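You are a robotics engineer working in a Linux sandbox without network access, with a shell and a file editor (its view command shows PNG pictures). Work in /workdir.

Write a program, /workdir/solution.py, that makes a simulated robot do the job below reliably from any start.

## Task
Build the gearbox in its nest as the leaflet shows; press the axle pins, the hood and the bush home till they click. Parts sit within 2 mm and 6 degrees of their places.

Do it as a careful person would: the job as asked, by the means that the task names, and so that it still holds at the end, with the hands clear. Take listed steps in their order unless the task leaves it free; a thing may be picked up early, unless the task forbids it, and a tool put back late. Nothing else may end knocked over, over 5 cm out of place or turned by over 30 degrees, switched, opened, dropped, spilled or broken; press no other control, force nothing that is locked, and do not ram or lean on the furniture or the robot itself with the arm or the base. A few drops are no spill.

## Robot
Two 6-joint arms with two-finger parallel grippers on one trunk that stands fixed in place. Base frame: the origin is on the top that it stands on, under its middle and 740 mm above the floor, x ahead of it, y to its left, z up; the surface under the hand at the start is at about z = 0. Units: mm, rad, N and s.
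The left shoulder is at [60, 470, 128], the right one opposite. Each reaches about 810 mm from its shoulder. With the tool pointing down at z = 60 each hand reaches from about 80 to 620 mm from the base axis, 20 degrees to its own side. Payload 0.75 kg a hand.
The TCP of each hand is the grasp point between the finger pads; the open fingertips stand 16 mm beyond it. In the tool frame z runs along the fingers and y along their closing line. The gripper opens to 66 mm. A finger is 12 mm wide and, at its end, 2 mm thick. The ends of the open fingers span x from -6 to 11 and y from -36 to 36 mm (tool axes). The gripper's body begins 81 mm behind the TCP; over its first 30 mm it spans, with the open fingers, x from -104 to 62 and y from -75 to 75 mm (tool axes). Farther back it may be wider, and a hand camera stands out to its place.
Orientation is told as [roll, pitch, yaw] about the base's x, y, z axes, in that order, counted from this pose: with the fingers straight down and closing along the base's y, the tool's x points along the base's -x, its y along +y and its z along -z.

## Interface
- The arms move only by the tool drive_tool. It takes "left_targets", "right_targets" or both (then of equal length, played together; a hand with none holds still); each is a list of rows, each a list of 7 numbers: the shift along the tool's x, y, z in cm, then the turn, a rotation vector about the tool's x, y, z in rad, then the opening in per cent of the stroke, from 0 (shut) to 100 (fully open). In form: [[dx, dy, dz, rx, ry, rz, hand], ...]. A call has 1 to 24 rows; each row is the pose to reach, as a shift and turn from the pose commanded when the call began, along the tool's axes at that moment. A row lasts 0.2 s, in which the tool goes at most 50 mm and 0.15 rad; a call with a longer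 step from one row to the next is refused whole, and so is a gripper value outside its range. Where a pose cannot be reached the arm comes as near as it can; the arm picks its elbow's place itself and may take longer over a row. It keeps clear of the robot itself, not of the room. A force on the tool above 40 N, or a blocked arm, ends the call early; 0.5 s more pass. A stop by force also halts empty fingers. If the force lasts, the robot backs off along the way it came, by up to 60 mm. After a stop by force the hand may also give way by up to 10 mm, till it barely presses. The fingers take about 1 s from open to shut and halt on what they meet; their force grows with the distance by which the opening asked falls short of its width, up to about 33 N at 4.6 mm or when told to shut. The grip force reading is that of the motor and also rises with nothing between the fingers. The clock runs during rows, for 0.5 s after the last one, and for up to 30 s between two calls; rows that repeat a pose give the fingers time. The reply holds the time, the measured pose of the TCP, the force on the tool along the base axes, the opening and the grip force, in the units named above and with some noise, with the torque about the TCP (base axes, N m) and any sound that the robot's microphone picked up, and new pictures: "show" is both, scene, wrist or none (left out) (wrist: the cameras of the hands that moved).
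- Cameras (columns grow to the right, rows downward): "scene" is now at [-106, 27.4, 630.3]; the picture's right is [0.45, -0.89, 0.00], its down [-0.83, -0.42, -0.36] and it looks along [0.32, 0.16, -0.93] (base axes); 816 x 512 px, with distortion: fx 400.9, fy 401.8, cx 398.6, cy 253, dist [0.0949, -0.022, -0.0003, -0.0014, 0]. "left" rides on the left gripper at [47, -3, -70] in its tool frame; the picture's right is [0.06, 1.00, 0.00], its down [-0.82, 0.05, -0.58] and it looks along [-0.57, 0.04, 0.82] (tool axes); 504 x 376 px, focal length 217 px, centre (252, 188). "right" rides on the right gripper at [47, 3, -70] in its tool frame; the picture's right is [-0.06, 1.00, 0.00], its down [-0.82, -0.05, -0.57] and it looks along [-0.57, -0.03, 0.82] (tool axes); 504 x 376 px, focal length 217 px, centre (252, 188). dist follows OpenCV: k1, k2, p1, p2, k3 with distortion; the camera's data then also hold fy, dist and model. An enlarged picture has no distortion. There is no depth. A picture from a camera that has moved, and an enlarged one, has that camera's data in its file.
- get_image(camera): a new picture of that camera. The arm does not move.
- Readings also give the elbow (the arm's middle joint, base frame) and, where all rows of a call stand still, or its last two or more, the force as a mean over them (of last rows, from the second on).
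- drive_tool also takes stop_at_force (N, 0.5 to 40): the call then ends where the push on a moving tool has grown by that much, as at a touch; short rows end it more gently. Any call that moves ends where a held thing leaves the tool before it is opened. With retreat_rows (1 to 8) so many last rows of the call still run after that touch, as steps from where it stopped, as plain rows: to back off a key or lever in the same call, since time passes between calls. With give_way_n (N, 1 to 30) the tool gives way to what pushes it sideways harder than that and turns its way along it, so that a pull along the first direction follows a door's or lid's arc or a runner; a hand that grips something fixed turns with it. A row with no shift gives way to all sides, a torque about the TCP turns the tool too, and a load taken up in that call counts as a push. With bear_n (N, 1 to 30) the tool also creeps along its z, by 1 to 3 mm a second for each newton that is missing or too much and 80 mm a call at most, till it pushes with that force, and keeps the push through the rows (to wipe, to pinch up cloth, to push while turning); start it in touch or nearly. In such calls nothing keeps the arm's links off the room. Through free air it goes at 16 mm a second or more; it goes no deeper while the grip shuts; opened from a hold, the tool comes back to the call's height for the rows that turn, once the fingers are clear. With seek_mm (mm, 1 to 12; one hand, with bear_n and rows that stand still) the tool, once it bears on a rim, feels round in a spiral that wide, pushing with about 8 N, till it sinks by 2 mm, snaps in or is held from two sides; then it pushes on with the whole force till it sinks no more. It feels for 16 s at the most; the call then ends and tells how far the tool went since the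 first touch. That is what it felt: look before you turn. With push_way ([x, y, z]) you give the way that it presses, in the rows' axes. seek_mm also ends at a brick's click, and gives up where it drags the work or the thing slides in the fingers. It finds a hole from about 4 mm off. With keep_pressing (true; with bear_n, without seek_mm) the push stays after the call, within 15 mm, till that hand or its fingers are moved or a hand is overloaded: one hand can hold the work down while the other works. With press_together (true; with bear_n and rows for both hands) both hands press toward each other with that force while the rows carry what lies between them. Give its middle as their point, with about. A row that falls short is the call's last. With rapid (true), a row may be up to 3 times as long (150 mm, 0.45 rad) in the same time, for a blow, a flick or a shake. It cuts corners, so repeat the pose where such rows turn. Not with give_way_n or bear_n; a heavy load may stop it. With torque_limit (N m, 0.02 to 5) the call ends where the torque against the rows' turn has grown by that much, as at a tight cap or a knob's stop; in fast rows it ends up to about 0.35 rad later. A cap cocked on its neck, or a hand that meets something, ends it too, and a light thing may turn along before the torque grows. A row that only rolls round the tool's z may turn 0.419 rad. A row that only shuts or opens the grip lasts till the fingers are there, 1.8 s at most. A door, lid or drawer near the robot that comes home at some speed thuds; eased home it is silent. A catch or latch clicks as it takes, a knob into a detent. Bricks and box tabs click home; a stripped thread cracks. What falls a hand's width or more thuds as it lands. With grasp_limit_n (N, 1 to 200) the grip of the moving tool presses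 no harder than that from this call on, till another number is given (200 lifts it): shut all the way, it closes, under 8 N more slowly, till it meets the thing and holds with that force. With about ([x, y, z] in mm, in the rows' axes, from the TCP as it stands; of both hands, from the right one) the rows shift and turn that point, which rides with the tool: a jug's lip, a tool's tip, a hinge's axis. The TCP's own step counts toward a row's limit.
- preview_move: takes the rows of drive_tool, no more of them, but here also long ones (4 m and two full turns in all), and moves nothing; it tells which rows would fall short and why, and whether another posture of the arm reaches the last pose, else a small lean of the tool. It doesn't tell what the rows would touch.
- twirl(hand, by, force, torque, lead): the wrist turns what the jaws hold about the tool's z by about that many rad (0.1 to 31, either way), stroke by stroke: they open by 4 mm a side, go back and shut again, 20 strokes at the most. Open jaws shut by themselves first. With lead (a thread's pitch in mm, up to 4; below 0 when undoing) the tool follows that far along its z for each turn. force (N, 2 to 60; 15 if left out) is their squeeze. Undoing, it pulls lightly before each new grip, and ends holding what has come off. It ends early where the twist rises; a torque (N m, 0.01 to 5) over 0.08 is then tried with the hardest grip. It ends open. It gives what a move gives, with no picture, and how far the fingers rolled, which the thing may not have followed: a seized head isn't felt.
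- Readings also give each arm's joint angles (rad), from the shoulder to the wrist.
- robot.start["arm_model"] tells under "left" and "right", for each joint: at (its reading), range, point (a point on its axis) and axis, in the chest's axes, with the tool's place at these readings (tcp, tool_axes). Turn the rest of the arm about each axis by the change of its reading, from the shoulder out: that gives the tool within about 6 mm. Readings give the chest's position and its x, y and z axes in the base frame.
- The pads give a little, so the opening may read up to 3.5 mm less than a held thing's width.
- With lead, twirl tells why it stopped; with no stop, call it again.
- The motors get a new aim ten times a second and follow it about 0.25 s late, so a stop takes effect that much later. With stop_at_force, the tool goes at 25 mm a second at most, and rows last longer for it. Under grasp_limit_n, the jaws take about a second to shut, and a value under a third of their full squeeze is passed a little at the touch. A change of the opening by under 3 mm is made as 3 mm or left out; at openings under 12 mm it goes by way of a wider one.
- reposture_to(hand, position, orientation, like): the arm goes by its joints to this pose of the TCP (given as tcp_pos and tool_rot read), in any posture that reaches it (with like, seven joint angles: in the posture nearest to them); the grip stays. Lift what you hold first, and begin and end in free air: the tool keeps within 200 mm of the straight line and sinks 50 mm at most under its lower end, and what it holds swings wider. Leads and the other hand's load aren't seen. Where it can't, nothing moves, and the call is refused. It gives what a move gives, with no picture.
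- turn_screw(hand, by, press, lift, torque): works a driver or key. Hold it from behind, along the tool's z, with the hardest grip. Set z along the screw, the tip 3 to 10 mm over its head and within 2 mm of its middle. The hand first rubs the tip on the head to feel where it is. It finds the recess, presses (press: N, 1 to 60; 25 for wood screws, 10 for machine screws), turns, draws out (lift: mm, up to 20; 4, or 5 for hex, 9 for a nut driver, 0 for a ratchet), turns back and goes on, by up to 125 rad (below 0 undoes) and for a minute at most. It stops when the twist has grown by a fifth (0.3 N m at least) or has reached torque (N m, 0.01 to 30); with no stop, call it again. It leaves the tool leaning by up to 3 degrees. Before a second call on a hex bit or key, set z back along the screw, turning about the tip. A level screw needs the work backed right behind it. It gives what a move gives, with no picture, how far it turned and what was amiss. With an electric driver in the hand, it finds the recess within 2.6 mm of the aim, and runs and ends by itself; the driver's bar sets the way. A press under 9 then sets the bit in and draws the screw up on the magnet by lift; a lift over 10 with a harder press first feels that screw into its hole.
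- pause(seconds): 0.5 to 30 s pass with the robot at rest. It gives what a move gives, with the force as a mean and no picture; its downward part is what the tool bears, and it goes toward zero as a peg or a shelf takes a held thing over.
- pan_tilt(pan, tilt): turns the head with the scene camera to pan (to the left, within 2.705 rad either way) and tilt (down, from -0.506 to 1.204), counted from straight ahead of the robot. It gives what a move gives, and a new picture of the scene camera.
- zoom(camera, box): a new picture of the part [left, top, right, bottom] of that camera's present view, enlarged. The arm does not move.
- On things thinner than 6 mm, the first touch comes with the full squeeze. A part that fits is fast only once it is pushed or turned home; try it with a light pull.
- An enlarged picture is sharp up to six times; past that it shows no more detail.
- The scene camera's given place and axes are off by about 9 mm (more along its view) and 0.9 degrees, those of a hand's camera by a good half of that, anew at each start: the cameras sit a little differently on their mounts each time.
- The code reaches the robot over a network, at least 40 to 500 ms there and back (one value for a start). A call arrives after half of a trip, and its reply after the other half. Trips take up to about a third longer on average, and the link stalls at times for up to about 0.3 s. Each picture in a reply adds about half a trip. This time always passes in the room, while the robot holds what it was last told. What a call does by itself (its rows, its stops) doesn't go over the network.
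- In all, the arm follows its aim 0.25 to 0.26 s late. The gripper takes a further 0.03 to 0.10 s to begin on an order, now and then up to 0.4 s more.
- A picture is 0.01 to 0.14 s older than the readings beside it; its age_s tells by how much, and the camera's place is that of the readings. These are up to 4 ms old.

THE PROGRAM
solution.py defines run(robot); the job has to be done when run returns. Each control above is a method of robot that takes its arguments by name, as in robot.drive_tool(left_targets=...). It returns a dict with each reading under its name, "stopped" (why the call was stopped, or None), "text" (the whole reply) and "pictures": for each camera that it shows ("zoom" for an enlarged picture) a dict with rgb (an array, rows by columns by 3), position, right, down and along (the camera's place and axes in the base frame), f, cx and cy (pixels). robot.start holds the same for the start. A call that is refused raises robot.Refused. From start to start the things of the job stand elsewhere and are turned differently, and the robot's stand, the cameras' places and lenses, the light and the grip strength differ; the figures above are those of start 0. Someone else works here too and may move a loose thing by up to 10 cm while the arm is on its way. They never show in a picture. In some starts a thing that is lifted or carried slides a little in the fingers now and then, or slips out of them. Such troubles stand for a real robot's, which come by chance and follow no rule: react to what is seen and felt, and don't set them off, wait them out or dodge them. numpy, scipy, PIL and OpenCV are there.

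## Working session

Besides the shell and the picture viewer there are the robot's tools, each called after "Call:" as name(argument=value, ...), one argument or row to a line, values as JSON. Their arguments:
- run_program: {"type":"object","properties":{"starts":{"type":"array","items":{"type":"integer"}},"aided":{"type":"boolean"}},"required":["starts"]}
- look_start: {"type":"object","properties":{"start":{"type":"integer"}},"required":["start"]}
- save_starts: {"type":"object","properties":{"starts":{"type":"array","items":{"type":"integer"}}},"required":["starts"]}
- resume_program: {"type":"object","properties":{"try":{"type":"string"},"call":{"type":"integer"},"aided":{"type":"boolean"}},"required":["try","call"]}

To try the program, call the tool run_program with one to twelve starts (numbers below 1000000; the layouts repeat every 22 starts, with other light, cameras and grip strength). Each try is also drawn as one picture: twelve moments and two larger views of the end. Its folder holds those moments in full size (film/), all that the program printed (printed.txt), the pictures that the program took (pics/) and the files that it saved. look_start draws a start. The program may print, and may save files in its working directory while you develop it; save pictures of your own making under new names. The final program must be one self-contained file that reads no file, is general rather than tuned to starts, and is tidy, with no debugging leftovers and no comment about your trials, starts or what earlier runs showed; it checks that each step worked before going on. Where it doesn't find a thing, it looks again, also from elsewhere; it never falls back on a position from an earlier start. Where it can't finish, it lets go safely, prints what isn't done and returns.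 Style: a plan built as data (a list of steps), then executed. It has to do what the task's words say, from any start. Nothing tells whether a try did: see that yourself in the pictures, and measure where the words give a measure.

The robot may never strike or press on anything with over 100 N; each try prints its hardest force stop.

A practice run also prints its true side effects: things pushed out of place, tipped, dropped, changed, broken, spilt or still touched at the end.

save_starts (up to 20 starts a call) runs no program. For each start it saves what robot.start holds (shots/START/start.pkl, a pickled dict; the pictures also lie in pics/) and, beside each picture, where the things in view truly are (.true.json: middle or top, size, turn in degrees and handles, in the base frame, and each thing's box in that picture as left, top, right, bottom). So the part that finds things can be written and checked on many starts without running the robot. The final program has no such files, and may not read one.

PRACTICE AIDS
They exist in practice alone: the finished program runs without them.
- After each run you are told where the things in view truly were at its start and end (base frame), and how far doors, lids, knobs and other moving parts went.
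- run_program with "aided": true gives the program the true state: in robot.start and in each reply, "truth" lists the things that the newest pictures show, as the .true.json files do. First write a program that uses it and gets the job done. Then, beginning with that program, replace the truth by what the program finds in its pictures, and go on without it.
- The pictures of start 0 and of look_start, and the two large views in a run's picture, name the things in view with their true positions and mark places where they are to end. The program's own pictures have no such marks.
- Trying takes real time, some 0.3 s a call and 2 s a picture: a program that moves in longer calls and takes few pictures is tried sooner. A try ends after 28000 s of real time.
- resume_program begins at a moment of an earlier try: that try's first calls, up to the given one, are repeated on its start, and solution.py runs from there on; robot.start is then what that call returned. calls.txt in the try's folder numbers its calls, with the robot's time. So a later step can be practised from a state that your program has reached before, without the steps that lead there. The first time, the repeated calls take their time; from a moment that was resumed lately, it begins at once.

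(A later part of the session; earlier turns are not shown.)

```bash
cd /workdir && cat src/d_arm.py
```

```text
# ---------------------------------------------------------------- the arms

STROKE = 66.0
TCP_TO_TIP = pose((2.5, 0, 16))
JOINTS = [0, 1, 3, 4, 5, 6]
BASE, SHOULDER, WRIST = 0, 1, 4
JOINT_SETS = [np.flatnonzero([(n >> j) & 1 for j in range(6)]) for n in range(1, 64)]
PLAY = np.array([3.4, 22.0, 9.0, 2.4, 4.2, 2.2]) * 1e-3
SAG = np.array([0.0, -7.0, 0.0, 8.0, 0.0, -4.0]) * 1e-3
JITTER = np.array([1.0, 2.0, 4.0, 2.2, 3.0, 3.0]) * 1e-3
STIFFNESS = np.array([90.0, 150.0, 200.0, 130.0, 60.0, 20.0]) * 1e3


class Setback(Exception):
    """A step did not work out; it may be tried again."""


def steps(start, goal, pace):
    """Poses along a straight line, at most pace mm apart."""
    step = gap(goal, start)
    count = int(max(norm(step[:3]) / pace, norm(step[3:]) / 0.12)) + 1
    return [nudged(start, step * k / count) for k in range(1, count + 1)]


class Ear:
    """Counts the catches that are heard to take, and those heard to let go."""

    def __init__(self):
        self.clicks = self.pops = 0

    def hear(self, reply):
        heard = str(reply.get("heard"))
        self.clicks += heard.count("snap") + heard.count("click")
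        self.pops += heard.count("pop")


class Chain:
    """Kinematics of one arm, from the joint angles to the grip frame."""

    def __init__(self, model, chest):
        self.rest = np.array(model["at"])[JOINTS]
        self.range = np.array(model["range"])[JOINTS]
        self.points = np.array(model["point"])[JOINTS] + chest
        self.axes = unit(np.array(model["axis"])[JOINTS])
        tool = Rotation.from_matrix(np.array(model["tool_axes"]).T).as_matrix()
        self.end = pose(np.array(model["tcp"]) + chest, tool) @ TCP_TO_TIP

    def forward(self, q):
        rot, shift = np.eye(3), np.zeros(3)
        axes, points = np.zeros((6, 3)), np.zeros((6, 3))
        for j in range(6):
            axes[j], points[j] = rot @ self.axes[j], rot @ self.points[j] + shift
            rot = rot @ turn(self.axes[j] * (q[j] - self.rest[j]))
            shift = points[j] - rot @ self.points[j]
        end = pose(shift, rot) @ self.end
        return end, np.vstack([np.cross(axes, end[:3, 3] - points).T, axes.T])

    def solve(self, target, q):
        """Joint angles near q for a pose, or None."""
        scale = np.array([1, 1, 1, 200, 200, 200.0])
        for _ in range(25):
            end, jac = self.forward(q)
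            miss = gap(target, end) * scale
            if np.abs(miss).max() < 0.005:
                return q
            jac = jac * scale[:, None]
            step = np.linalg.solve(jac.T @ jac + np.eye(6) * 4, jac.T @ miss)
            q = q + step * min(1.0, 0.4 / np.abs(step).max())
        return None


class Arm:
    """One arm, steered in joint space against the play that friction gives each joint."""

    def __init__(self, robot, side, ear):
        self.robot, self.side, self.ear = robot, side, ear
        self.chain = Chain(robot.start["arm_model"][side], np.array(robot.start["chest position"]))
        self.offsets, self.bias = np.zeros(6), np.zeros(6)
        self.jaws = STROKE
        self.take(robot.start)
        self.aim = self.q.copy()
        self.play = PLAY.copy()
        self.doubt = np.tile(np.diag([0.01 ** 2, 0.002 ** 2]), (6, 1, 1))

    def take(self, reply):
        self.reply = reply
        tool = Rotation.from_euler("xyz", reply[self.side + "_tool_rot"]).as_matrix() @ TOOL_DOWN
        self.q = np.array(reply[self.side + "_joint angles"])[JOINTS]
        self.told = pose(reply[self.side + "_tcp_pos"], tool) @ TCP_TO_TIP
        self.sense(pose(self.told[:3, 3] + self.bias[:3] + tool @ self.bias[3:], tool))
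        self.opening = float(reply[self.side + "_opening"])
        self.force = np.array(reply[self.side + "_wrist_force"], float)
        self.ear.hear(reply)

    def sense(self, read):
        solved = self.chain.solve(read, self.q)
        self.q = self.q if solved is None else solved

    @property
    def grip(self):
        """Where the grip frame truly is, as far as the calibration tells."""
        return self.chain.forward(self.q + self.offsets)[0]

    def angles_along(self, poses, margin=0.0):
        """Readings that put the grip at each pose in turn, each joint by a margin inside its range."""
        q, out = self.q + self.offsets, []
        low, high = np.minimum(self.chain.range[:, 0] + margin, self.q - 0.01), np.maximum(self.chain.range[:, 1] - margin, self.q + 0.01)
        for target in poses:
            q = self.chain.solve(target, q)
            if q is None or np.any(q - self.offsets < low) or np.any(q - self.offsets > high):
                raise Setback("the %s hand cannot reach there" % self.side)
            out.append(q - self.offsets)
        return out

    def rows_for(self, aims, opening):
        back, rows, last = inv(self.chain.forward(self.aim)[0] @ inv(TCP_TO_TIP)), [], np.zeros(3)
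        for aim in aims:
            tool = back @ self.chain.forward(aim)[0] @ inv(TCP_TO_TIP)
            short = turn_of(tool[:3, :3])
            last = min(short, short - 2 * math.pi * unit(short), key=lambda way: norm(way - last))
            rows.append([float(v) for v in np.r_[tool[:3, 3] / 10, last, 100 * min(opening / STROKE, 1)]])
        return {self.side + "_targets": rows}

    def send(self, aims):
        """Plays joint aims as rows; returns whether all of them ran."""
        fine, last = [], self.aim
        for aim in aims:
            step = gap(self.chain.forward(aim)[0], self.chain.forward(last)[0])
            parts = int(max(norm(step[:3]) / 44, norm(step[3:]) / 0.14)) + 1
            fine += [last + (aim - last) * k / parts for k in range(1, parts + 1)]
            last = aim
        for first in range(0, len(fine), 20):
            batch = fine[first:first + 20]
            reply = self.robot.drive_tool(**self.rows_for(batch, self.jaws))
            self.take(reply)
            self.doubt[:, 0, 0] += np.square(0.01 * np.abs(batch[-1] - self.aim).max() + 0.0004)
            short = re.search(r"out of reach.*?row (\d+).*?short by ([\d.]+)", reply["text"])
            if reply["stopped"]:
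                self.aim = self.q.copy()
            elif short:
                before, last = ([self.aim] + batch)[int(short[1]) - 1:int(short[1]) + 1]
                step = norm(gap(self.chain.forward(last)[0], self.chain.forward(before)[0])[:3])
                self.aim = last + (before - last) * min(float(short[2]) / (step + 0.1), 1)
            else:
                self.aim = batch[-1]
                continue
            self.doubt[:] = np.diag([0.012 ** 2, 0.002 ** 2])
            return False
        return True

    def leading(self, path):
        """Aims that lead the joints along a path of readings, each ahead of it by the joint's play."""
        aims, side, mark = [], np.zeros(6), self.q.copy()
        for q in path:
            moved = np.abs(q - mark) > 0.0003
            side = np.where(moved, np.sign(q - mark), side)
            mark = np.where(moved, q, mark)
            aims.append(q + SAG + self.play * side)
        return aims, side

    def follow(self, path, keep=()):
        """Runs along a path and comes to rest, learning the joints' sag and play; joints in keep hold their aims."""
        aims, side = self.leading(path)
        before, kept = self.q, np.isin(np.arange(6), keep)
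        if not self.send([np.where(kept, self.aim, aim) for aim in aims + aims[-1:] + [path[-1] + SAG]]):
            return False
        for j in np.flatnonzero(~kept):
            way = side[j] or np.sign(self.q[j] - before[j]) * (abs(self.q[j] - before[j]) > 0.005)
            if way:
                seen = np.array([1.0, way])
                gain = self.doubt[j] @ seen / (seen @ self.doubt[j] @ seen + JITTER[j] ** 2)
                surprise = np.clip(path[-1][j] - self.q[j] + self.play[j] * (side[j] - way), -0.03, 0.03)
                self.aim[j] -= gain[0] * surprise
                self.play[j] = np.clip(self.play[j] + gain[1] * surprise, 0.4 * PLAY[j], 2.0 * PLAY[j])
                self.doubt[j] -= np.outer(gain, seen @ self.doubt[j])
                self.doubt[j] += np.diag([0.0003 ** 2, 0.0001 ** 2])
        return True

    def line(self, target, pace=30.0):
        """A straight move of the grip; pace in mm a row."""
        return self.follow(self.angles_along(steps(self.grip, target, pace)))

    def rise(self, height, pace=12.0):
        goal = raised(self.grip, height)
        for _ in range(3):
            try:
                self.line(goal, pace)
            except Setback:
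                self.sink(self.grip[2, 3] - goal[2, 3])
            if self.grip[2, 3] > goal[2, 3] - 7:
                return

    def levers(self, point=np.zeros(3)):
        """How a point that rides with the grip moves with each joint."""
        end, jac = self.chain.forward(self.q + self.offsets)
        jac[:3] += np.cross(jac[3:].T, end[:3, :3] @ point).T
        return jac

    def miss(self, target, point, above=0.0):
        """The step onto the shoulder's arc through a pose, so high above that pose; with its change by joint."""
        jac, shear = self.levers(point), np.eye(6)
        shear[[0, 1, 3, 4], 2] = -jac[[0, 1, 3, 4], SHOULDER] / jac[2, SHOULDER]
        return shear @ gap(target @ pose(point), self.grip @ pose(point)) + above * np.eye(6)[2], shear @ jac

    def trim(self, miss, jac, within, keep):
        """One correction by as few joints as will do."""
        scale = 1 / np.array(within)[[0, 0, 1, 2, 2, 3]]
        miss, jac = miss * scale, jac * scale[:, None]
        jolt = np.square(jac * JITTER).sum(0)
        best, least = None, np.inf
        for joints in JOINT_SETS:
            step = np.linalg.lstsq(jac[:, joints], miss, rcond=None)[0]
            cost = np.square(miss - jac[:, joints] @ step).sum() + 0.5 * jolt[joints].sum()
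            if cost < least and not np.isin(joints, keep).any():
                best, least = (joints, step), cost
        q = self.q.copy()
        q[best[0]] += 0.85 * best[1]
        return self.follow([q], keep)

    def settle(self, target, within, point=np.zeros(3), above=0.0, tries=6, keep=()):
        """Trims till a point that rides with the grip is within (across, upward, tilt, yaw) of its place."""
        for left in range(tries, -1, -1):
            miss, jac = self.miss(target, point, above)
            note("      settle", miss * DEG, *keep[:1])  #dev
            if all(np.array([norm(miss[:2]), abs(miss[2]), norm(miss[3:5]), abs(miss[5])]) < within):
                return True
            if not left or not self.trim(miss, jac, within, keep):
                return False

    def steer(self, target, within, point=np.zeros(3)):
        """Trims sideways only, by the base and the wrist's pitch."""
        return self.settle(target, (within, 50, 1, 1), point, tries=4, keep=(1, 2, 3, 5))

    def close_in(self, target, point):
        """Steers, and creeps down, in turn, till a point that rides with the grip is just above its place."""
        for _ in range(5):
            self.steer(target, 0.35, point)
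            height = -self.miss(target, point)[0][2]
            if height < 2.7:
                return
            self.creep(min(2.2, height - 1.8))

    def sink(self, depth):
        """Goes down, or up, by the shoulder alone, which strays least; what is in the way is only touched lightly."""
        step = -depth / self.levers()[2, SHOULDER] * np.eye(6)[SHOULDER]
        rows = int(abs(depth) / 2.5) + 1
        aims = self.leading([self.q + step * k / rows for k in range(1, rows + 1)])[0]
        return self.send(aims + aims[-1:])

    def creep(self, depth, plumb=False):
        """Moves the shoulder's aim on downward; with plumb, the wrist's pitch makes up for the arc."""
        jac, aim = self.levers(), self.aim.copy()
        step = -depth / jac[2, SHOULDER]
        aim[SHOULDER] = max(aim[SHOULDER], (self.q + SAG + 0.8 * self.play)[SHOULDER]) + step
        if plumb:
            bend = -0.8 * step * (jac[:2, SHOULDER] @ jac[:2, WRIST]) / (jac[:2, WRIST] @ jac[:2, WRIST])
            aim[[BASE, WRIST]] = (self.q + SAG)[[BASE, WRIST]] + [0, bend + 0.6 * self.play[WRIST] * np.sign(bend)]
        return self.send([(self.aim + aim) / 2, aim, aim])

    def creep_to(self, level, slack, plumb=False):
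        """Creeps down till the grip is at a level, or has fallen short by slack mm against something."""
        short = 0.0
        while self.grip[2, 3] > level + 0.5 and short < slack:
            before = self.grip[2, 3]
            step = min(3.5, before - level)
            if not self.creep(step, plumb):
                return
            short = max(0.0, short + step - (before - self.grip[2, 3]))
            note("      creep", step, before - self.grip[2, 3], self.grip[:2, 3])  #dev

    def wiggle(self, radius):
        """Circles sideways about the present aim, by the base and the wrist's pitch."""
        joints, aims = [BASE, WRIST], []
        swing = radius / np.linalg.norm(self.levers()[:2, joints], axis=0) + PLAY[joints]
        for a in np.arange(12) * math.pi / 6:
            aims.append(self.aim.copy())
            aims[-1][joints] += swing * [math.sin(a), math.sin(3 * a)]
        return self.send(aims + [self.aim])

    def press(self, force):
        """Adds the joint deflections that push down with a force, and leaves the push on."""
        bend = -force * self.levers()[2] / STIFFNESS
        last = self.q + SAG + bend + self.play * np.sign(bend) * (np.abs(bend) > self.play / 2)
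        return self.send([self.aim + (last - self.aim) * min(k / 4, 1) for k in range(1, 7)])

    def relax(self):
        return self.send([self.q + SAG])

    def set_jaws(self, opening):
        self.jaws = opening
        self.send([self.aim])
```

```bash
cd /workdir && cat src/c_search.py && cat src/c_models.py && cat dev.py exp/plan0.py exp/devlog.py
```

```text
# ---------------------------------------------------------------- finding shapes by their colours

TABLE = np.array([80.0, 143.0, 110.0])
SHEEN = {BRASS: 1.0, STEEL: 0.55}


def balance(view):
    """The gains that undo a camera's brightness and colour cast, from the green top in its picture."""
    pixels = view.rgb[::4, ::4].reshape(-1, 3).astype(float)
    green = (pixels[:, 1] > 1.3 * pixels[:, 0]) & (pixels[:, 1] > 1.1 * pixels[:, 2]) & (pixels[:, 1] > 60)
    return TABLE / np.median(pixels[green], 0) if green.mean() > 0.03 else None


def agreement(view, colour, shade, hue):
    """How well each pixel agrees with a colour, from 0 to 1; shade and hue are the tolerances."""
    ratio = np.log((view.rgb * view.gain + 15) / (np.array(colour) + 15)).astype(np.float32)
    bright = ratio.mean(2)
    return np.exp(-0.5 * (np.square(bright / shade) + np.square((ratio - bright[..., None]) / hue).sum(2)))


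def likeness(view, colour, blur):
    """The blurred agreement with a colour, where the picture does not show the bare top."""
    key = tuple(colour)
    if "bare" not in view.memo:
        view.memo["bare"] = agreement(view, TABLE, 0.3, 0.12)
    if key not in view.memo:
        view.memo[key] = agreement(view, colour, SHEEN.get(key, 0.4), 0.2) * (1 - view.memo["bare"])
    if (key, blur) not in view.memo:
        view.memo[key, blur] = cv2.GaussianBlur(view.memo[key], (0, 0), blur)
    return view.memo[key, blur]


def swatches(shape, sight=UP):
    """The shape seen from a direction, as (colour, points, weight) with the main colour first; and points just beside it."""
    key = tuple(np.round(4 * sight))
    if key not in shape.swatches:
        sight, step = unit(np.array(key)), shape.radius / 30
        places = lattice(np.linalg.svd(sight[None])[2][1:], (shape.radius + 8,) * 2, (step, step)) + shape.middle
        eye = shape.middle + 3000 * sight
        share, face = shape.hits(eye, places)
        points = (eye + (places - eye) * np.minimum(share, 1)[:, None])[face >= 0]
        colours, kind, area = np.unique(shape.colours[face[face >= 0]], axis=0, return_inverse=True, return_counts=True)
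        weights = np.sqrt(area) * (area > 0.03 * area.sum())
        weights /= weights.sum()
        mixed = np.random.RandomState(0).permutation
        groups = [(colours[k], mixed(points[kind.ravel() == k])[:int(10 + 60 * weights[k])], weights[k]) for k in np.argsort(-area)]
        apart = cKDTree(places[face >= 0]).query(places)[0]
        shape.swatches[key] = [group for group in groups if group[2]], mixed(places[(apart > 3) & (apart < 6)])[:40]
    return shape.swatches[key]


def colour_match(shape, where, view, shifts=np.zeros((1, 3)), slack=0.5, sight=None):
    """How well the picture has the shape's colours, for a pose moved by each of the shifts."""

    def found(colour, points):
        cells, shown = view.cells(carry(where, points)[None] + shifts[:, None])
        shown &= ~view.hidden[cells]
        return (likeness(view, colour, slack)[cells] * shown).sum(1) / (0.9 * shown.sum(1) + 0.1 * len(points))

    groups, beside = swatches(shape, unit(carry(inv(where), view.frame[:3, 3]) - shape.middle) if sight is None else sight)
    score = np.prod([(found(colour, points) + 0.03) ** weight for colour, points, weight in groups], 0)
    return score * (1 - 0.9 * found(groups[0][0], beside))


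def search(shape, symmetry, view, places, step, keep=5):
    """Poses among the places, at any yaw, where the picture has the shape's colours; the best first."""
    pixels, depth = view.project(places + shape.middle[2] * UP)
    shown = view.inside(pixels) & (depth > 20)
    if not shown.any():
        return []
    scale = view.f / np.median(depth[shown])
    places, box = places[shown], (int(shape.radius * scale * 1.6) + 1,) * 2
    for colour, _, weight in swatches(shape)[0]:
        places = places[view.lookup(cv2.blur(likeness(view, colour, 0.5), box), places + shape.middle[2] * UP) > 0.05 * weight ** 2]
    places = places[view.clear(places + shape.high[2] * UP)] if len(places) else places
    if len(places) == 0:
        return []
    turns = int(math.pi * shape.radius / step / symmetry) + 1 if symmetry in (1, 2) else 1
    yaws = np.arange(turns) * 2 * math.pi / max(symmetry, 1) / turns
    slack = round(max(0.5, 0.4 * step * scale), 1)
    scores = np.array([colour_match(shape, flat_pose(0, 0, 0, yaw), view, places, slack, UP) for yaw in yaws])
    found, score = [], scores.max(0)
    while len(found) < keep and score.max() > 0.05:
        k = int(np.argmax(score))
        found.append(Fit(flat_pose(*places[k], yaws[np.argmax(scores[:, k])]), float(score[k])))
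        score[np.linalg.norm(places - places[k], axis=1) < 0.8 * shape.radius] = -1
    return found


def phases(symmetry, count):
    """Turns that try out the places of a gear's teeth."""
    return np.arange(count) * 2 * math.pi / count / symmetry if symmetry > 2 else np.zeros(1)


def judged(shape, fit, view):
    """The fit with a score for both edges and colours."""
    out = Fit(fit.pose, fit.score * fit.count / (fit.count + 5) * math.sqrt(colour_match(shape, fit.pose, view)[0]), fit.count)
    out.edges = fit.score  #dev
    return out


def identify(shape, symmetry, view, places, keep=6):
    """The likeliest pose of the shape among the places, which lie no farther apart than its search step."""
    fits, step = [], search_step(shape)
    for rough in search(shape, symmetry, view, places, step, keep):
        near = view.around(carry(rough.pose, shape.middle), 2 * shape.radius + 8 * step)
        scale = view.f / norm(rough.pose[:3, 3] - view.frame[:3, 3])
        if symmetry in (1, 2):
            yaws = [flip * math.pi + k * step / shape.radius for k in range(-2, 3) for flip in range(3 - symmetry)]
        else:
            yaws = phases(symmetry, 3)
        starts = [rough.pose @ flat_pose(0, 0, 0, yaw) for yaw in yaws]
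        shifts = lattice(np.eye(3)[:2], (2 * step, 2 * step), (step / 3, step / 3))
        for start in sweep(shape, starts, shifts, near, max(2, 0.4 * step * scale)) + starts * (symmetry > 2):
            fits.append(judged(shape, refine(shape, start, [near], spread(9, 9, 6, 0.1, 0.1, 0.2), 0.8 * step, most=250), near))
    view.memo.clear()
    return best_of(fits)


def search_step(shape):
    return max(2.0, shape.radius / 12)


def spot(shape, starts, view, reach, prior, keep=4):
    """Fits of the shape to a near view, from the best of the starts, each moved about by up to reach mm."""
    scale = view.f / norm(starts[0][:3, 3] - view.frame[:3, 3])
    slack = min(5.0, max(2.0, reach * scale / 8))
    shifts = lattice(np.eye(3)[:2], (reach, reach), (0.6 * slack / scale,) * 2)
    return [refine(shape, start, [view], prior, max(2, 2 * slack / scale)) for start in sweep(shape, starts, shifts, view, slack, keep)]


def levelled(t):
    return flat_pose(*t[:3, 3], yaw_of(t))


def spot_loose(shape, symmetry, guess, view, reach):
    """Fits of a loose thing near a rough pose, whether it lies level or leans on something; the best first."""
    yaws = np.arange(-2, 3) * 2.0 / shape.radius if symmetry in (1, 2) else phases(symmetry, 3)
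    middle, lean, prior = carry(guess, shape.middle), min(0.33, 9 / shape.radius), spread(20, 20, 6, 0.1, 0.1, 0.2)
    level = [flat_pose(*middle[:2], z + shape.middle[2], yaw_of(guess)) for z in (1, 7, 13)]
    leaning = [pose(middle, guess[:3, :3])] + [nudged(level[1], np.r_[0, 0, 0, x, y, 0]) for x, y in circle(lean, sides=6)]
    fits, shifts = [], lattice(np.eye(3)[:2], (reach, reach), (0.7, 0.7))
    for group in (level, leaning):
        fits += spot(shape, [t @ pose(-shape.middle) @ flat_pose(0, 0, 0, yaw) for t in group for yaw in yaws], view, reach, prior)
    for start in (t @ pose(-shape.middle) for t in level + leaning if symmetry not in (1, 2)):
        shift = shifts[np.argmax(colour_match(shape, start, view, shifts, 1.5))]
        fits.append(refine_round(shape, symmetry, nudged(start, np.r_[shift, 0, 0, 0]), [view], prior, 1.5))
    return sorted((judged(shape, fit, view) for fit in fits), key=lambda fit: -fit.score)


def attitudes(shape, symmetry, step):
    """Turns, about step mm apart at the shape's ends, for all the ways that it may have fallen."""
    angle, out = min(step / shape.radius, step / 16), []
    for tilt in np.linspace(0, math.pi, round(math.pi / angle) + 1):
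        if tilt < 0.45 or shape.radius < 50:
            for x, y in circle(tilt, sides=round(2 * math.pi * math.sin(tilt) / angle) + 1):
                out += [turn((x, y, 0)) @ turn((0, 0, yaw)) for yaw in (np.arange(0, 2 * math.pi / symmetry, angle) if symmetry in (1, 2) else [0])]
    return [pose(rot=rot) @ pose(-shape.middle) for rot in out]


def colour_table(shape, turns, view, places, step):
    """The colour match for each of the turns with the shape's middle at each of the places."""
    line = view.frame[:3, 3] - places.mean(0)
    slack = round(max(0.5, 0.3 * step * view.f / norm(line)), 1)
    return np.array([colour_match(shape, t, view, places, slack, unit(line) @ t[:3, :3]) for t in turns])


def patches(shape, symmetry, view, places, keep):
    """Those of the places where the picture looks most like the shape, whichever way up it lies."""
    box = (int(0.6 * shape.radius * view.f / view.frame[2, 3]) + 1,) * 2
    colours = {tuple(swatches(shape, sight)[0][0][0]) for sight in (UP, -UP, np.eye(3)[1])}
    places = places[np.max([view.lookup(cv2.blur(likeness(view, colour, 0.5), box), places) for colour in colours], 0) > 0.12]
    score, found = colour_table(shape, attitudes(shape, symmetry, 11), view, places, shape.radius / 4).max(0) if len(places) else [0], []
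    while len(found) < keep and max(score) > 0.1:
        found.append(places[np.argmax(score)])
        score[np.linalg.norm(places - found[-1], axis=1) < shape.radius] = 0
    return found


def spot_fallen(shape, symmetry, place, views):
    """The best fit of a shape that lies any way up with its middle near a place."""
    view, step = views[-1], max(1.0, shape.radius / 16)
    axes, turns = sight_axes(view, place), attitudes(shape, symmetry, 5)
    places = place + lattice(axes[:2], (5 * step, 5 * step), (step, step))
    table, prior = colour_table(shape, turns, view, places, step), spread(6, 6, 8, 0.25, 0.25, 0.25)
    starts = [pose(places[np.argmax(table[k])]) @ turns[k] for k in np.argsort(-table.max(1))[:40]]
    fits = [judged(shape, refine(shape, start, [view], prior, 3, most=200), view) for start in starts]
    fits.sort(key=lambda fit: -fit.score)
    starts = [nudged(fit.pose, np.r_[depth * axes[2], 0, 0, 0]) for fit in fits[:4] for depth in (-6, 0, 6)]
    return best_of(judged(shape, refine_round(shape, symmetry, start, views, prior, 2), view) for start in starts)


def refine_about(shape, start, views, prior, reach, others):
    """As refine, but where enough shows, also from beside the start, since edges that run side by side mislead."""
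    fits = [refine(shape, start, views, prior, reach, others)]
    if fits[0].count > 200:
        fits += [refine(shape, start @ pose((x, y, 0)), views, prior, reach, others, start) for x, y in circle(reach, sides=5)]
    return max(fits, key=lambda fit: fit.score - 0.008 * norm(gap(fit.pose, start)[:3]) ** 2)


def refine_round(shape, symmetry, start, views, prior, reach=1.5, others=()):
    """As refine, but also tries out the places of a gear's teeth."""
    return best_of(refine(shape, start @ flat_pose(0, 0, 0, yaw), views, prior, reach, others) for yaw in phases(symmetry, 4))


# ---------------------------------------------------------------- the things of the job

BLACK, GREY, WHITE, BLUE = (30, 30, 32), (135, 139, 145), (215, 213, 206), (36, 70, 112)
YELLOW, RED, BRASS, GREEN = (185, 155, 45), (140, 35, 35), (80, 60, 18), (17, 70, 36)
NAVY, STEEL, PAPER = (25, 55, 90), (95, 102, 100), (175, 170, 155)

# Places in the housing: x from the motor's end to the output, z from its underside.
FLOOR = 2.5
AXLES = [(-15.15, 8.0, 6.55), (2.2, -1.95, 11.3), (20.8, 8.05, 15.95)]
OUTPUT = (43.05, -1.05, 20.5)
POCKET = (-43.9, -8.95)
STUDS = [(-33.15, 14.6, 7.5), (-55.2, 14.6, 7.5)]
NEST_FLOOR, RIM, HOOD_HEIGHT = 8.0, 9.7, 20.3
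LEAFLET_SLOPE, MAST_LEAN = math.radians(60), 0.4


def finger_shape(opening, length=35.0):
    """Both fingers in the grip frame: the tool's axes, with the origin midway between the fingertips."""
    shape = Shape()
    inner = opening / 2 - 0.1
    tip = np.array([(5, inner + 1.6, 0), (-5, inner + 1.6, 0), (-5, inner, 0), (5, inner, 0)])
    root = tip + length * np.array([(0.19, 0.46, -1), (-0.343, 0.46, -1), (-0.343, 0.095, -1), (0.19, 0.104, -1)])
    for side in (1, -1):
        shape.loft([((o * [1, side, 1])[::side], None) for o in (root, tip)], BLACK, mute=(0,), crease=0.9)
    return shape.done()


def wall(shape, corners, section, colour):
    """A wall along corners (x, y, outward x, outward y) with a section of (outward, z) points."""
    levels = [(np.array([(x + d * nx, y + d * ny, z) for d, z in section]), None) for x, y, nx, ny in corners]
    shape.loft(levels, colour, crease=0.9, mute=range(1, len(corners) - 1))


def nest_shape():
    shape = Shape()
    plate = oblong(183.4, 92.8, 5, 0, -5)
    shape.loft([(plate, 0), (plate, NEST_FLOOR)], GREY)
    section = [(0, NEST_FLOOR), (0, 12), (1.9, 13.9), (6.1, 13.9), (8, 12), (8, NEST_FLOOR)]
    for s in (1, -1):
        corners = [(14, -29.4, 0, -1), (66.4, -29.4, 1, -1), (66.4, 29.4, 1, 1), (14, 29.4, 0, 1)]
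        wall(shape, s * np.array(corners), section, BLUE)
    return shape.decal(oblong(70, 10, 0, 0, -44.4), NEST_FLOOR + 0.2, YELLOW).done()


def housing_shape():
    shape = Shape()
    rim = [(0, 0), (0, RIM), (2.85, RIM), (2.85, 11.5), (4.5, 11.5), (4.5, FLOOR)]
    shape.loft([(oblong(132 - 2 * d, 57.8 - 2 * d, max(5 - d, 0.8), steps=3), z) for d, z in rim], BLACK, mute=(2, 3, 4))
    x, y, z = OUTPUT
    shape.lathe([(5.85, FLOOR), (5.85, z - 0.25)], BLACK, x, y, ends=(False, True))
    shape.lathe([(3.03, z - 0.25), (3.03, 26.5), (1.82, 28.9)], STEEL, x, y, ends=(False, True), soft=(1,))
    for x, y, z in AXLES:
        boss = [(4.03, FLOOR), (4.03, z - 1.35), (2.87, z), (2.3, z - 1.35), (2.3, FLOOR)]
        shape.lathe(boss, BLACK, x, y, ends=(False, True), mute=(4,))
    for x, y, z in STUDS:
        shape.lathe([(2.8, FLOOR), (2.8, z), (1.3, z), (1.3, 12.45)], BLACK, x, y, ends=(False, True), sides=16)
    corners = [(13.7, -5, 1, 0), (13.7, -10.5, 1, -1), (-13.7, -10.5, -1, -1), (-13.7, 10.5, -1, 1), (13.7, 10.5, 1, 1), (13.7, 5, 1, 0)]
    wall(shape, np.array(corners) + [*POCKET, 0, 0], [(1.4, FLOOR), (1.4, 8.25), (0, 7.6), (0, FLOOR)], BLACK)
    half = [(-0.15, -1), (-0.55, 0.5), (-0.55, -1), (-1, -1), (-1, 1), (-0.32, 1)]
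    letter = np.array(half[::-1] + [(-u, v) for u, v in half] + [(0, -0.35)])
    return shape.decal(letter * [4.5, 4.4] + [-44.4, -8.7], FLOOR, WHITE).done()


def pin_shape():
    return Shape().lathe([(1.15, 0), (2, 1.45), (2, 22.55), (1.15, 24)], STEEL, sides=16, soft=(1, 2)).done()


def rack_shape():
    shape = Shape()
    outline = oblong(94.3, 20.1, 2.2, steps=2)
    shape.loft([(outline, 0), (outline, 7.8)], WHITE)
    for x in (-35, 0, 35):
        shape.decal(circle(2.26, x, 0, 16), 7.8, BLACK)
    return shape.done()


def wheel(teeth, colour):
    a = (np.arange(teeth)[:, None] + np.array([-0.31, -0.13, 0.13, 0.31])) * 2 * math.pi / teeth
    r = teeth / 2 + np.array([-1.17, 1, 1, -1.17])
    outline = np.c_[(r * np.cos(a)).ravel(), (r * np.sin(a)).ravel()]
    return Shape().loft([(outline, 0), (outline, 3.8)], colour, crease=-1)


def gear_shape(teeth, colour):
    return wheel(teeth, colour).lathe([(6.6, 3.8), (6.6, 9.8)], colour, edges=False, sides=12).decal(circle(2.24), 9.8, BLACK).done()


def output_gear_shape():
    shape = wheel(36, BRASS).lathe([(7, 3.8), (7, 19), (6.1, 19.9)], BRASS, ends=(False, True))
    return shape.decal(circle(3), 19.9, BLACK).done()


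def motor_shape():
    """The origin is under the middle of the can with its cap, and x runs along the worm."""
    shape = Shape()
    shape.loft([(oblong(22 - 2 * d, 20 - 2 * d, 2.2 - d, 2, steps=2), z) for d, z in ((0, 0), (0, 13.1), (2, 15.2))], STEEL)
    shape.loft([(oblong(3.9 - 2 * d, 19.9 - 2 * d, 0, -10.9), z) for d, z in ((0, 0), (0, 13.7), (1.44, 15.1))], NAVY)
    shaft = pose((0, 0, 6.9), np.array([[0, 0, 1], [1, 0, 0], [0, 1, 0.0]]))
    shape.lathe([(0.9, 13), (0.9, 21.4)], STEEL, place=shaft, sides=10, ends=(False, False), mute=(0, 1))
    shape.lathe([(2.9, 21.4), (2.9, 29.4)], BRASS, place=shaft, sides=14)
    return shape.decal(oblong(15, 9, 0, 2.05), 15.45, WHITE).done()


def driver_shape():
    shape = Shape()
    board, plug = oblong(30, 16, 1, steps=2), oblong(12.1, 12.1, 0.7, steps=1)
    shape.loft([(board, 0), (board, 1.4)], GREEN).loft([(plug, 1.4), (plug, 12.6)], WHITE, ends=(False, True))
    for x in (-11.05, 11.05):
        shape.decal(circle(2, x, 0, 12), 1.4, GREEN)
    return shape.decal(oblong(8.9, 3.9), 12.7, BLACK).done()


def hood_shape():
    shape = Shape()
    sides = ((0, 0), (0, HOOD_HEIGHT - 1), (0.7, HOOD_HEIGHT - 0.3))
    shape.loft([(oblong(132 - 2 * d, 58 - 2 * d, 4.8 - d, steps=3), z) for d, z in sides], GREY, soft=(2,))
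    shape.decal(oblong(54.3, 26.1, 0, -18), HOOD_HEIGHT + 0.3, WHITE)
    return shape.decal(circle(9.18, *OUTPUT[:2]), HOOD_HEIGHT - 0.3, BLACK).done()


def bush_shape():
    profile = [(9, 0), (9, 2.5), (12.5, 2.5), (12.5, 10.2), (11.7, 11), (8.1, 11), (7.3, 10.2), (7.3, 1.7)]
    return Shape().lathe(profile, BLUE, ends=(False, False), mute=(0, 1), soft=(4, 5)).done()


def leaflet_shape():
    """The sheet on its easel; the origin is under the middle of its foot, and it leans back along -x."""
    return Shape().loft([(oblong(6, 430, 0, -z / math.tan(LEAFLET_SLOPE)), z) for z in (0, 265)], PAPER).done()


def mast_shape():
    shape = Shape().lathe([(48, 0), (48, 48), (33, 50), (33, 100)], GREY, sides=12)
    return shape.loft([(circle(20, MAST_LEAN * (100 - z), 0, 8), z) for z in (100, 560)], NAVY).done()


NEST, RACK, PIN, LEAFLET, MAST = nest_shape(), rack_shape(), pin_shape(), leaflet_shape(), mast_shape()
import sys, glob, pickle, json, os, time
sys.path.insert(0,'/workdir/exp')
note=mark=note_view=lambda *a:None
DEG=__import__("numpy").array([1,1,1,57.3,57.3,57.3])
for _f in sorted(glob.glob('/workdir/src/*.py')):
    exec(compile(open(_f).read(),_f,'exec'))
from mont import mont
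from plot import plot
np.set_printoptions(suppress=True,precision=2,linewidth=170)
def load_pics(d):
    P=pickle.load(open(d+'/pics.pkl','rb'))
    for p in P:
        if os.path.exists(d+'/'+p['file']): p['view']=View(dict(p['meta'],rgb=cv2.imread(d+'/'+p['file'])[:,:,::-1]))
    return P
def pic(d,n):
    p=pickle.load(open(d+'/pics.pkl','rb'))[n]; v=View(dict(p['meta'],rgb=cv2.imread(d+'/'+p['file'])[:,:,::-1])); v.frame=p['frame']; v.gain=p['gain']; v.grip=p['grip']; v.pan=p['pan']
    if p['grip'] is not None: v.covers=[(MAST,np.eye(4))]; v.cover(finger_shape(p['opening']+0.6,70),v.grip)
    return v
def load_pic(f):
    m=json.load(open(f[:-4]+'.json')); return View(dict(m,rgb=cv2.imread(f)[:,:,::-1]))
def overlay(view,items,scale=1,gamma=1,crop=None,col=((0,0,255),(0,255,255),(255,0,255),(255,255,0)),pitch=3):
    im=view.rgb[:,:,::-1]
    if gamma!=1: im=(255*(im/255.)**gamma).astype(np.uint8)
    im=cv2.resize(im,None,fx=scale,fy=scale,interpolation=cv2.INTER_CUBIC)
    for k,(sh,T) in enumerate(items):
        e,s=edge_points(sh,T,view,pitch/scale*2,[i for j,i in enumerate(items) if j!=k],most=3000)
        if len(e)==0: continue
        px=view.project(carry(T,sh.a[e]+s[:,None]*(sh.b[e]-sh.a[e])))[0]
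        for p in (px+0.5)*scale-0.5: cv2.circle(im,(int(round(p[0]*16)),int(round(p[1]*16))),10,col[k%len(col)],-1,cv2.LINE_AA,4)
    if crop: im=im[int(crop[1]*scale):int(crop[3]*scale),int(crop[0]*scale):int(crop[2]*scale)]
    return im
def grid(view,crop,scale=4,gamma=1,step=20):
    im=view.rgb[crop[1]:crop[3],crop[0]:crop[2],::-1]
    if gamma!=1: im=(255*(im/255.)**gamma).astype(np.uint8)
    im=cv2.resize(im,None,fx=scale,fy=scale,interpolation=cv2.INTER_CUBIC)
    for u in range((crop[0]//step+1)*step,crop[2],step):
        x=int((u-crop[0]+.5)*scale); cv2.line(im,(x,0),(x,8),(0,0,255)); cv2.putText(im,str(u),(x-12,20),0,0.4,(0,0,255))
    for u in range((crop[1]//step+1)*step,crop[3],step):
        x=int((u-crop[1]+.5)*scale); cv2.line(im,(0,x),(8,x),(0,0,255)); cv2.putText(im,str(u),(10,x+4),0,0.4,(0,0,255))
    return im
def bundle(build,par,free,obs,rounds=(3,2,1.2,0.8,0.8),verbose=True,others=lambda o:()):
    """obs: list of dict(views=[..], T=pose). Fits shape parameters and every pose."""
    par=dict(par)
    for sig in rounds:
        cache={}
        def get(kw):
            key=tuple(sorted(kw.items()))
            if key not in cache:
                sh=build(**par,**kw); ds=[]
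                for k in free:
                    q=dict(par); q[k]+=1e-3; s2=build(**q,**kw); ds.append(((s2.a-sh.a)/1e-3,(s2.b-sh.b)/1e-3))
                cache[key]=sh,ds
            return cache[key]
        n=len(free); H=np.eye(n)*0.5; g=np.zeros(n); keep=[]; sc=[]
        for o in obs:
            Hp=spread(50,50,50,.3,.3,.3); gp=np.zeros(6)
            if 'prior' in o: Hp=o['prior'].copy(); gp=Hp@gap(o['T0'],o['T'])
            B=np.zeros((6,n)); tot=0;cnt=0
            for v in o['views']:
                sh,ds=get(getattr(v,'kw',{}))
                s=sig*(2 if v.f>600 and sig>1 else 1.3 if v.f>600 else 1)
                pr=Probe(sh,o['T'],v,max(4,3*s),others(o),pitch=3,most=1200)
                if not pr.count: continue
                w,m,J,b=pr.match(o['T'],s); w=w/s**2; tot+=b.sum();cnt+=pr.count
                bp=J[:,:3]@o['T'][:3,:3]
                Js=np.array([((da[pr.edge]*(1-pr.share[:,None])+db[pr.edge]*pr.share[:,None])*bp).sum(1) for da,db in ds]).T.reshape(len(w),n)
                Hp+=J.T@(J*w[:,None]); gp+=J.T@(w*m); B+=J.T@(Js*w[:,None]); H+=Js.T@(Js*w[:,None]); g+=Js.T@(w*m)
            Hi=np.linalg.inv(Hp); H-=B.T@Hi@B; g-=B.T@Hi@gp; keep.append((Hi,gp,B)); sc.append(tot/max(cnt,1)); o['score']=sc[-1]
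        d=np.linalg.solve(H,g) if n else np.zeros(0)
        for k,x in zip(free,d): par[k]+=x
        for o,(Hi,gp,B) in zip(obs,keep): o['T']=nudged(o['T'],Hi@(gp-B@d))
    if verbose: print('score',np.round(np.mean(sc),3),' '.join(f'{k}={par[k]:.2f}({s:.2f})' for k,s in zip(free,np.sqrt(np.diag(np.linalg.inv(H))))))
    return par

def tool_of(r,side): return pose(r[side+'_tcp_pos'],Rotation.from_euler('xyz',r[side+'_tool_rot']).as_matrix()@TOOL_DOWN)

def calib(P):
    """give every picture its calibrated frame (zoom pictures share the pose of the full picture's camera)"""
    for p in P:
        p['view'].frame=p['frame']
    return P
def tri(P,T,*obs):
    A=np.zeros((3,3));b=np.zeros(3)
    for i,u,v in obs:
        V=P[i]['view']; d=unit(V.rays(np.array([u,v],float))); M=np.eye(3)-np.outer(d,d); A+=M; b+=M@V.frame[:3,3]
    x=np.linalg.solve(A,b)
    return carry(inv(T),x), [round(norm(P[i]['view'].project(x)[0]-[u,v]),1) for i,u,v in obs]
def lev(P,T,i,z,*uv):
    V=P[i]['view']; f=V.frame; V.frame=inv(T)@f; out=V.on_level(np.array(uv,float),z); V.frame=f; return out
from det0 import *
NESTS={0:(80,-30),7:(80,-30),14:(80,-30),21:(80,-30),2:(80,70),6:(80,70),5:(130,-30)}
LEAF={0:(-90,-105),1:(-78,-55),2:(-70,-15),3:(-74,-155),4:(-74,-115),5:(-70,-95),6:(-78,-55),7:(-122,-205),8:(-82,-160),9:(-66,-165),10:(-82,-70)}
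class Fake:
    Refused=KeyError
    def __init__(s,st): s.start=st
    def preview_move(s,**k): return dict(text='ok')
def desc(g,part):
    if g is None: return 'NONE'
    h=g.hand; G=part.pose@g.pick; p=np.degrees(np.arcsin(np.clip(g.hold[2,0],-1,1)))
    return f"{h.side[0]} c{g.cost:.1f} p{p:.0f} s{g.hold[0,3]:.0f} r{np.degrees(norm(gap(g.pick,g.hold)[3:])):.0f} tw{np.degrees(twist(h,G)):.0f}"+(f"/{np.degrees(twist(h,g.seat)):.0f}" if g.seat is not None else '')
if __name__=='__main__':
  robot=Fake(pickle.load(open('shots/0/start.pkl','rb'))); hands=[Hand(robot,'right'),Hand(robot,'left')]
  for h in hands: h.q=h.angles_along([downward((300,h.sign*300,200),-h.sign*.6)])[0]; h.aim=h.q
  for s in map(int,sys.argv[1:]):
    d=glob.glob(f'runs/021_start{44+s}/truth.json')
    TP=truth_poses(json.load(open(d[0])).values() if d else json.load(open(f'shots/{s}/pics/000_scene.true.json'))['things'])
    room=Room(); room.leaflet=flat_pose(*LEAF.get(s,(-70,-100)),0); pl=Planner(robot,hands,room); parts=make_parts()
    nest=flat_pose(*NESTS.get(s,(130,20)),0,np.pi/2); H=raised(nest,8); out=[]; t0=time.time()
    for n,p in parts.items(): p.pose=TP['rack'][0]@pose((35*int(n[-1])-70,0,0)) if p.pin else TP[n][0] if n in TP else None
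    for n in ['housing','pin 1','pin 2','pin 3','motor','driver board','white gear','yellow gear','red gear','output gear','hood','bush']:
        p=parts[n]
        if p.pose is not None:
            tree=cKDTree(np.vstack([carry(nest,NEST.cloud()),carry(TP['rack'][0],RACK.cloud())]+[carry(o.pose,o.shape.cloud()) for o in parts.values() if o is not p and o.pose is not None and (o.seated or norm(gap(o.pose,H)[:2])>80)]))
            g=pl.choose(p,tree,H@p.seat); t=desc(g,p)
            if g is None or g.cost>12: t+=' ALT '+desc(pl.choose(p,tree),p)
            if g is None or g.cost>5: out.append(n[:6]+' '+t)
        p.pose=H@p.seat; p.seated=True
    print(s,round(time.time()-t0),' | '.join(out),flush=True)


import pickle, time, json, traceback
LOG=[];PICS=[];FITS=[]
def strip(r):
    return {k:v for k,v in r.items() if k not in('pictures','truth','arm_model')}
_out=open('out.txt','w')
def say(*a):
    print(*[np.round(x,2) if isinstance(x,(np.ndarray,float)) else x for x in a],file=_out,flush=True)
note=say
np.set_printoptions(suppress=True,linewidth=200)
DEG=np.array([1,1,1,57.3,57.3,57.3])
_view_init=View.__init__
def _vi(s,picture):
    _view_init(s,picture); s.n=len(PICS)
    PICS.append(dict(file=f'p{s.n:03d}.jpg',meta={a:b for a,b in picture.items() if a!='rgb'},log=len(LOG)))
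View.__init__=_vi
def note_view(v):
    cv2.imwrite(PICS[v.n]['file'],v.rgb[:,:,::-1],[cv2.IMWRITE_JPEG_QUALITY,97,cv2.IMWRITE_JPEG_SAMPLING_FACTOR,cv2.IMWRITE_JPEG_SAMPLING_FACTOR_444])
    PICS[v.n].update(frame=v.frame,gain=v.gain,grip=getattr(v,'grip',None),q=getattr(v,'q',None),pan=getattr(v,'pan',None))
_look=Hand.look
def _lk(s,*a):
    v=_look(s,*a); note_view(v); PICS[v.n].update(opening=s.opening,side=s.side); return v
Hand.look=_lk
class Spy:
    def __init__(s,robot): s.robot=robot; s.start=robot.start; s.Refused=robot.Refused; s.n=0
    def __getattr__(s,name):
        f=getattr(s.robot,name)
        def call(**k):
            r=f(**k); s.n+=1; LOG.append(dict(call=name,args=k,r=strip(r)))
            if r.get('stopped') or r.get('heard') or 'out of reach' in r['text']: say('   !',s.n,name,str(r.get('stopped'))[:110],r.get('heard'),[l[:150] for l in r['text'].split('\n') if 'out of reach' in l])
            return r
        return call
def mark(tag,views,items):
    FITS.append(dict(tag=tag,views=[(v.n,v.frame.copy()) for v in views],items=[(n,T.copy()) for n,T in items]))
def save():
    pickle.dump(LOG,open('log.pkl','wb')); pickle.dump(PICS,open('pics.pkl','wb')); pickle.dump(FITS,open('fits.pkl','wb'))
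_run=run
def run(robot):
    spy=Spy(robot)
    try: _run(spy)
    except BaseException: say(traceback.format_exc()); raise
    finally: say('== end call',spy.n,'cpu',time.process_time()); save()
```

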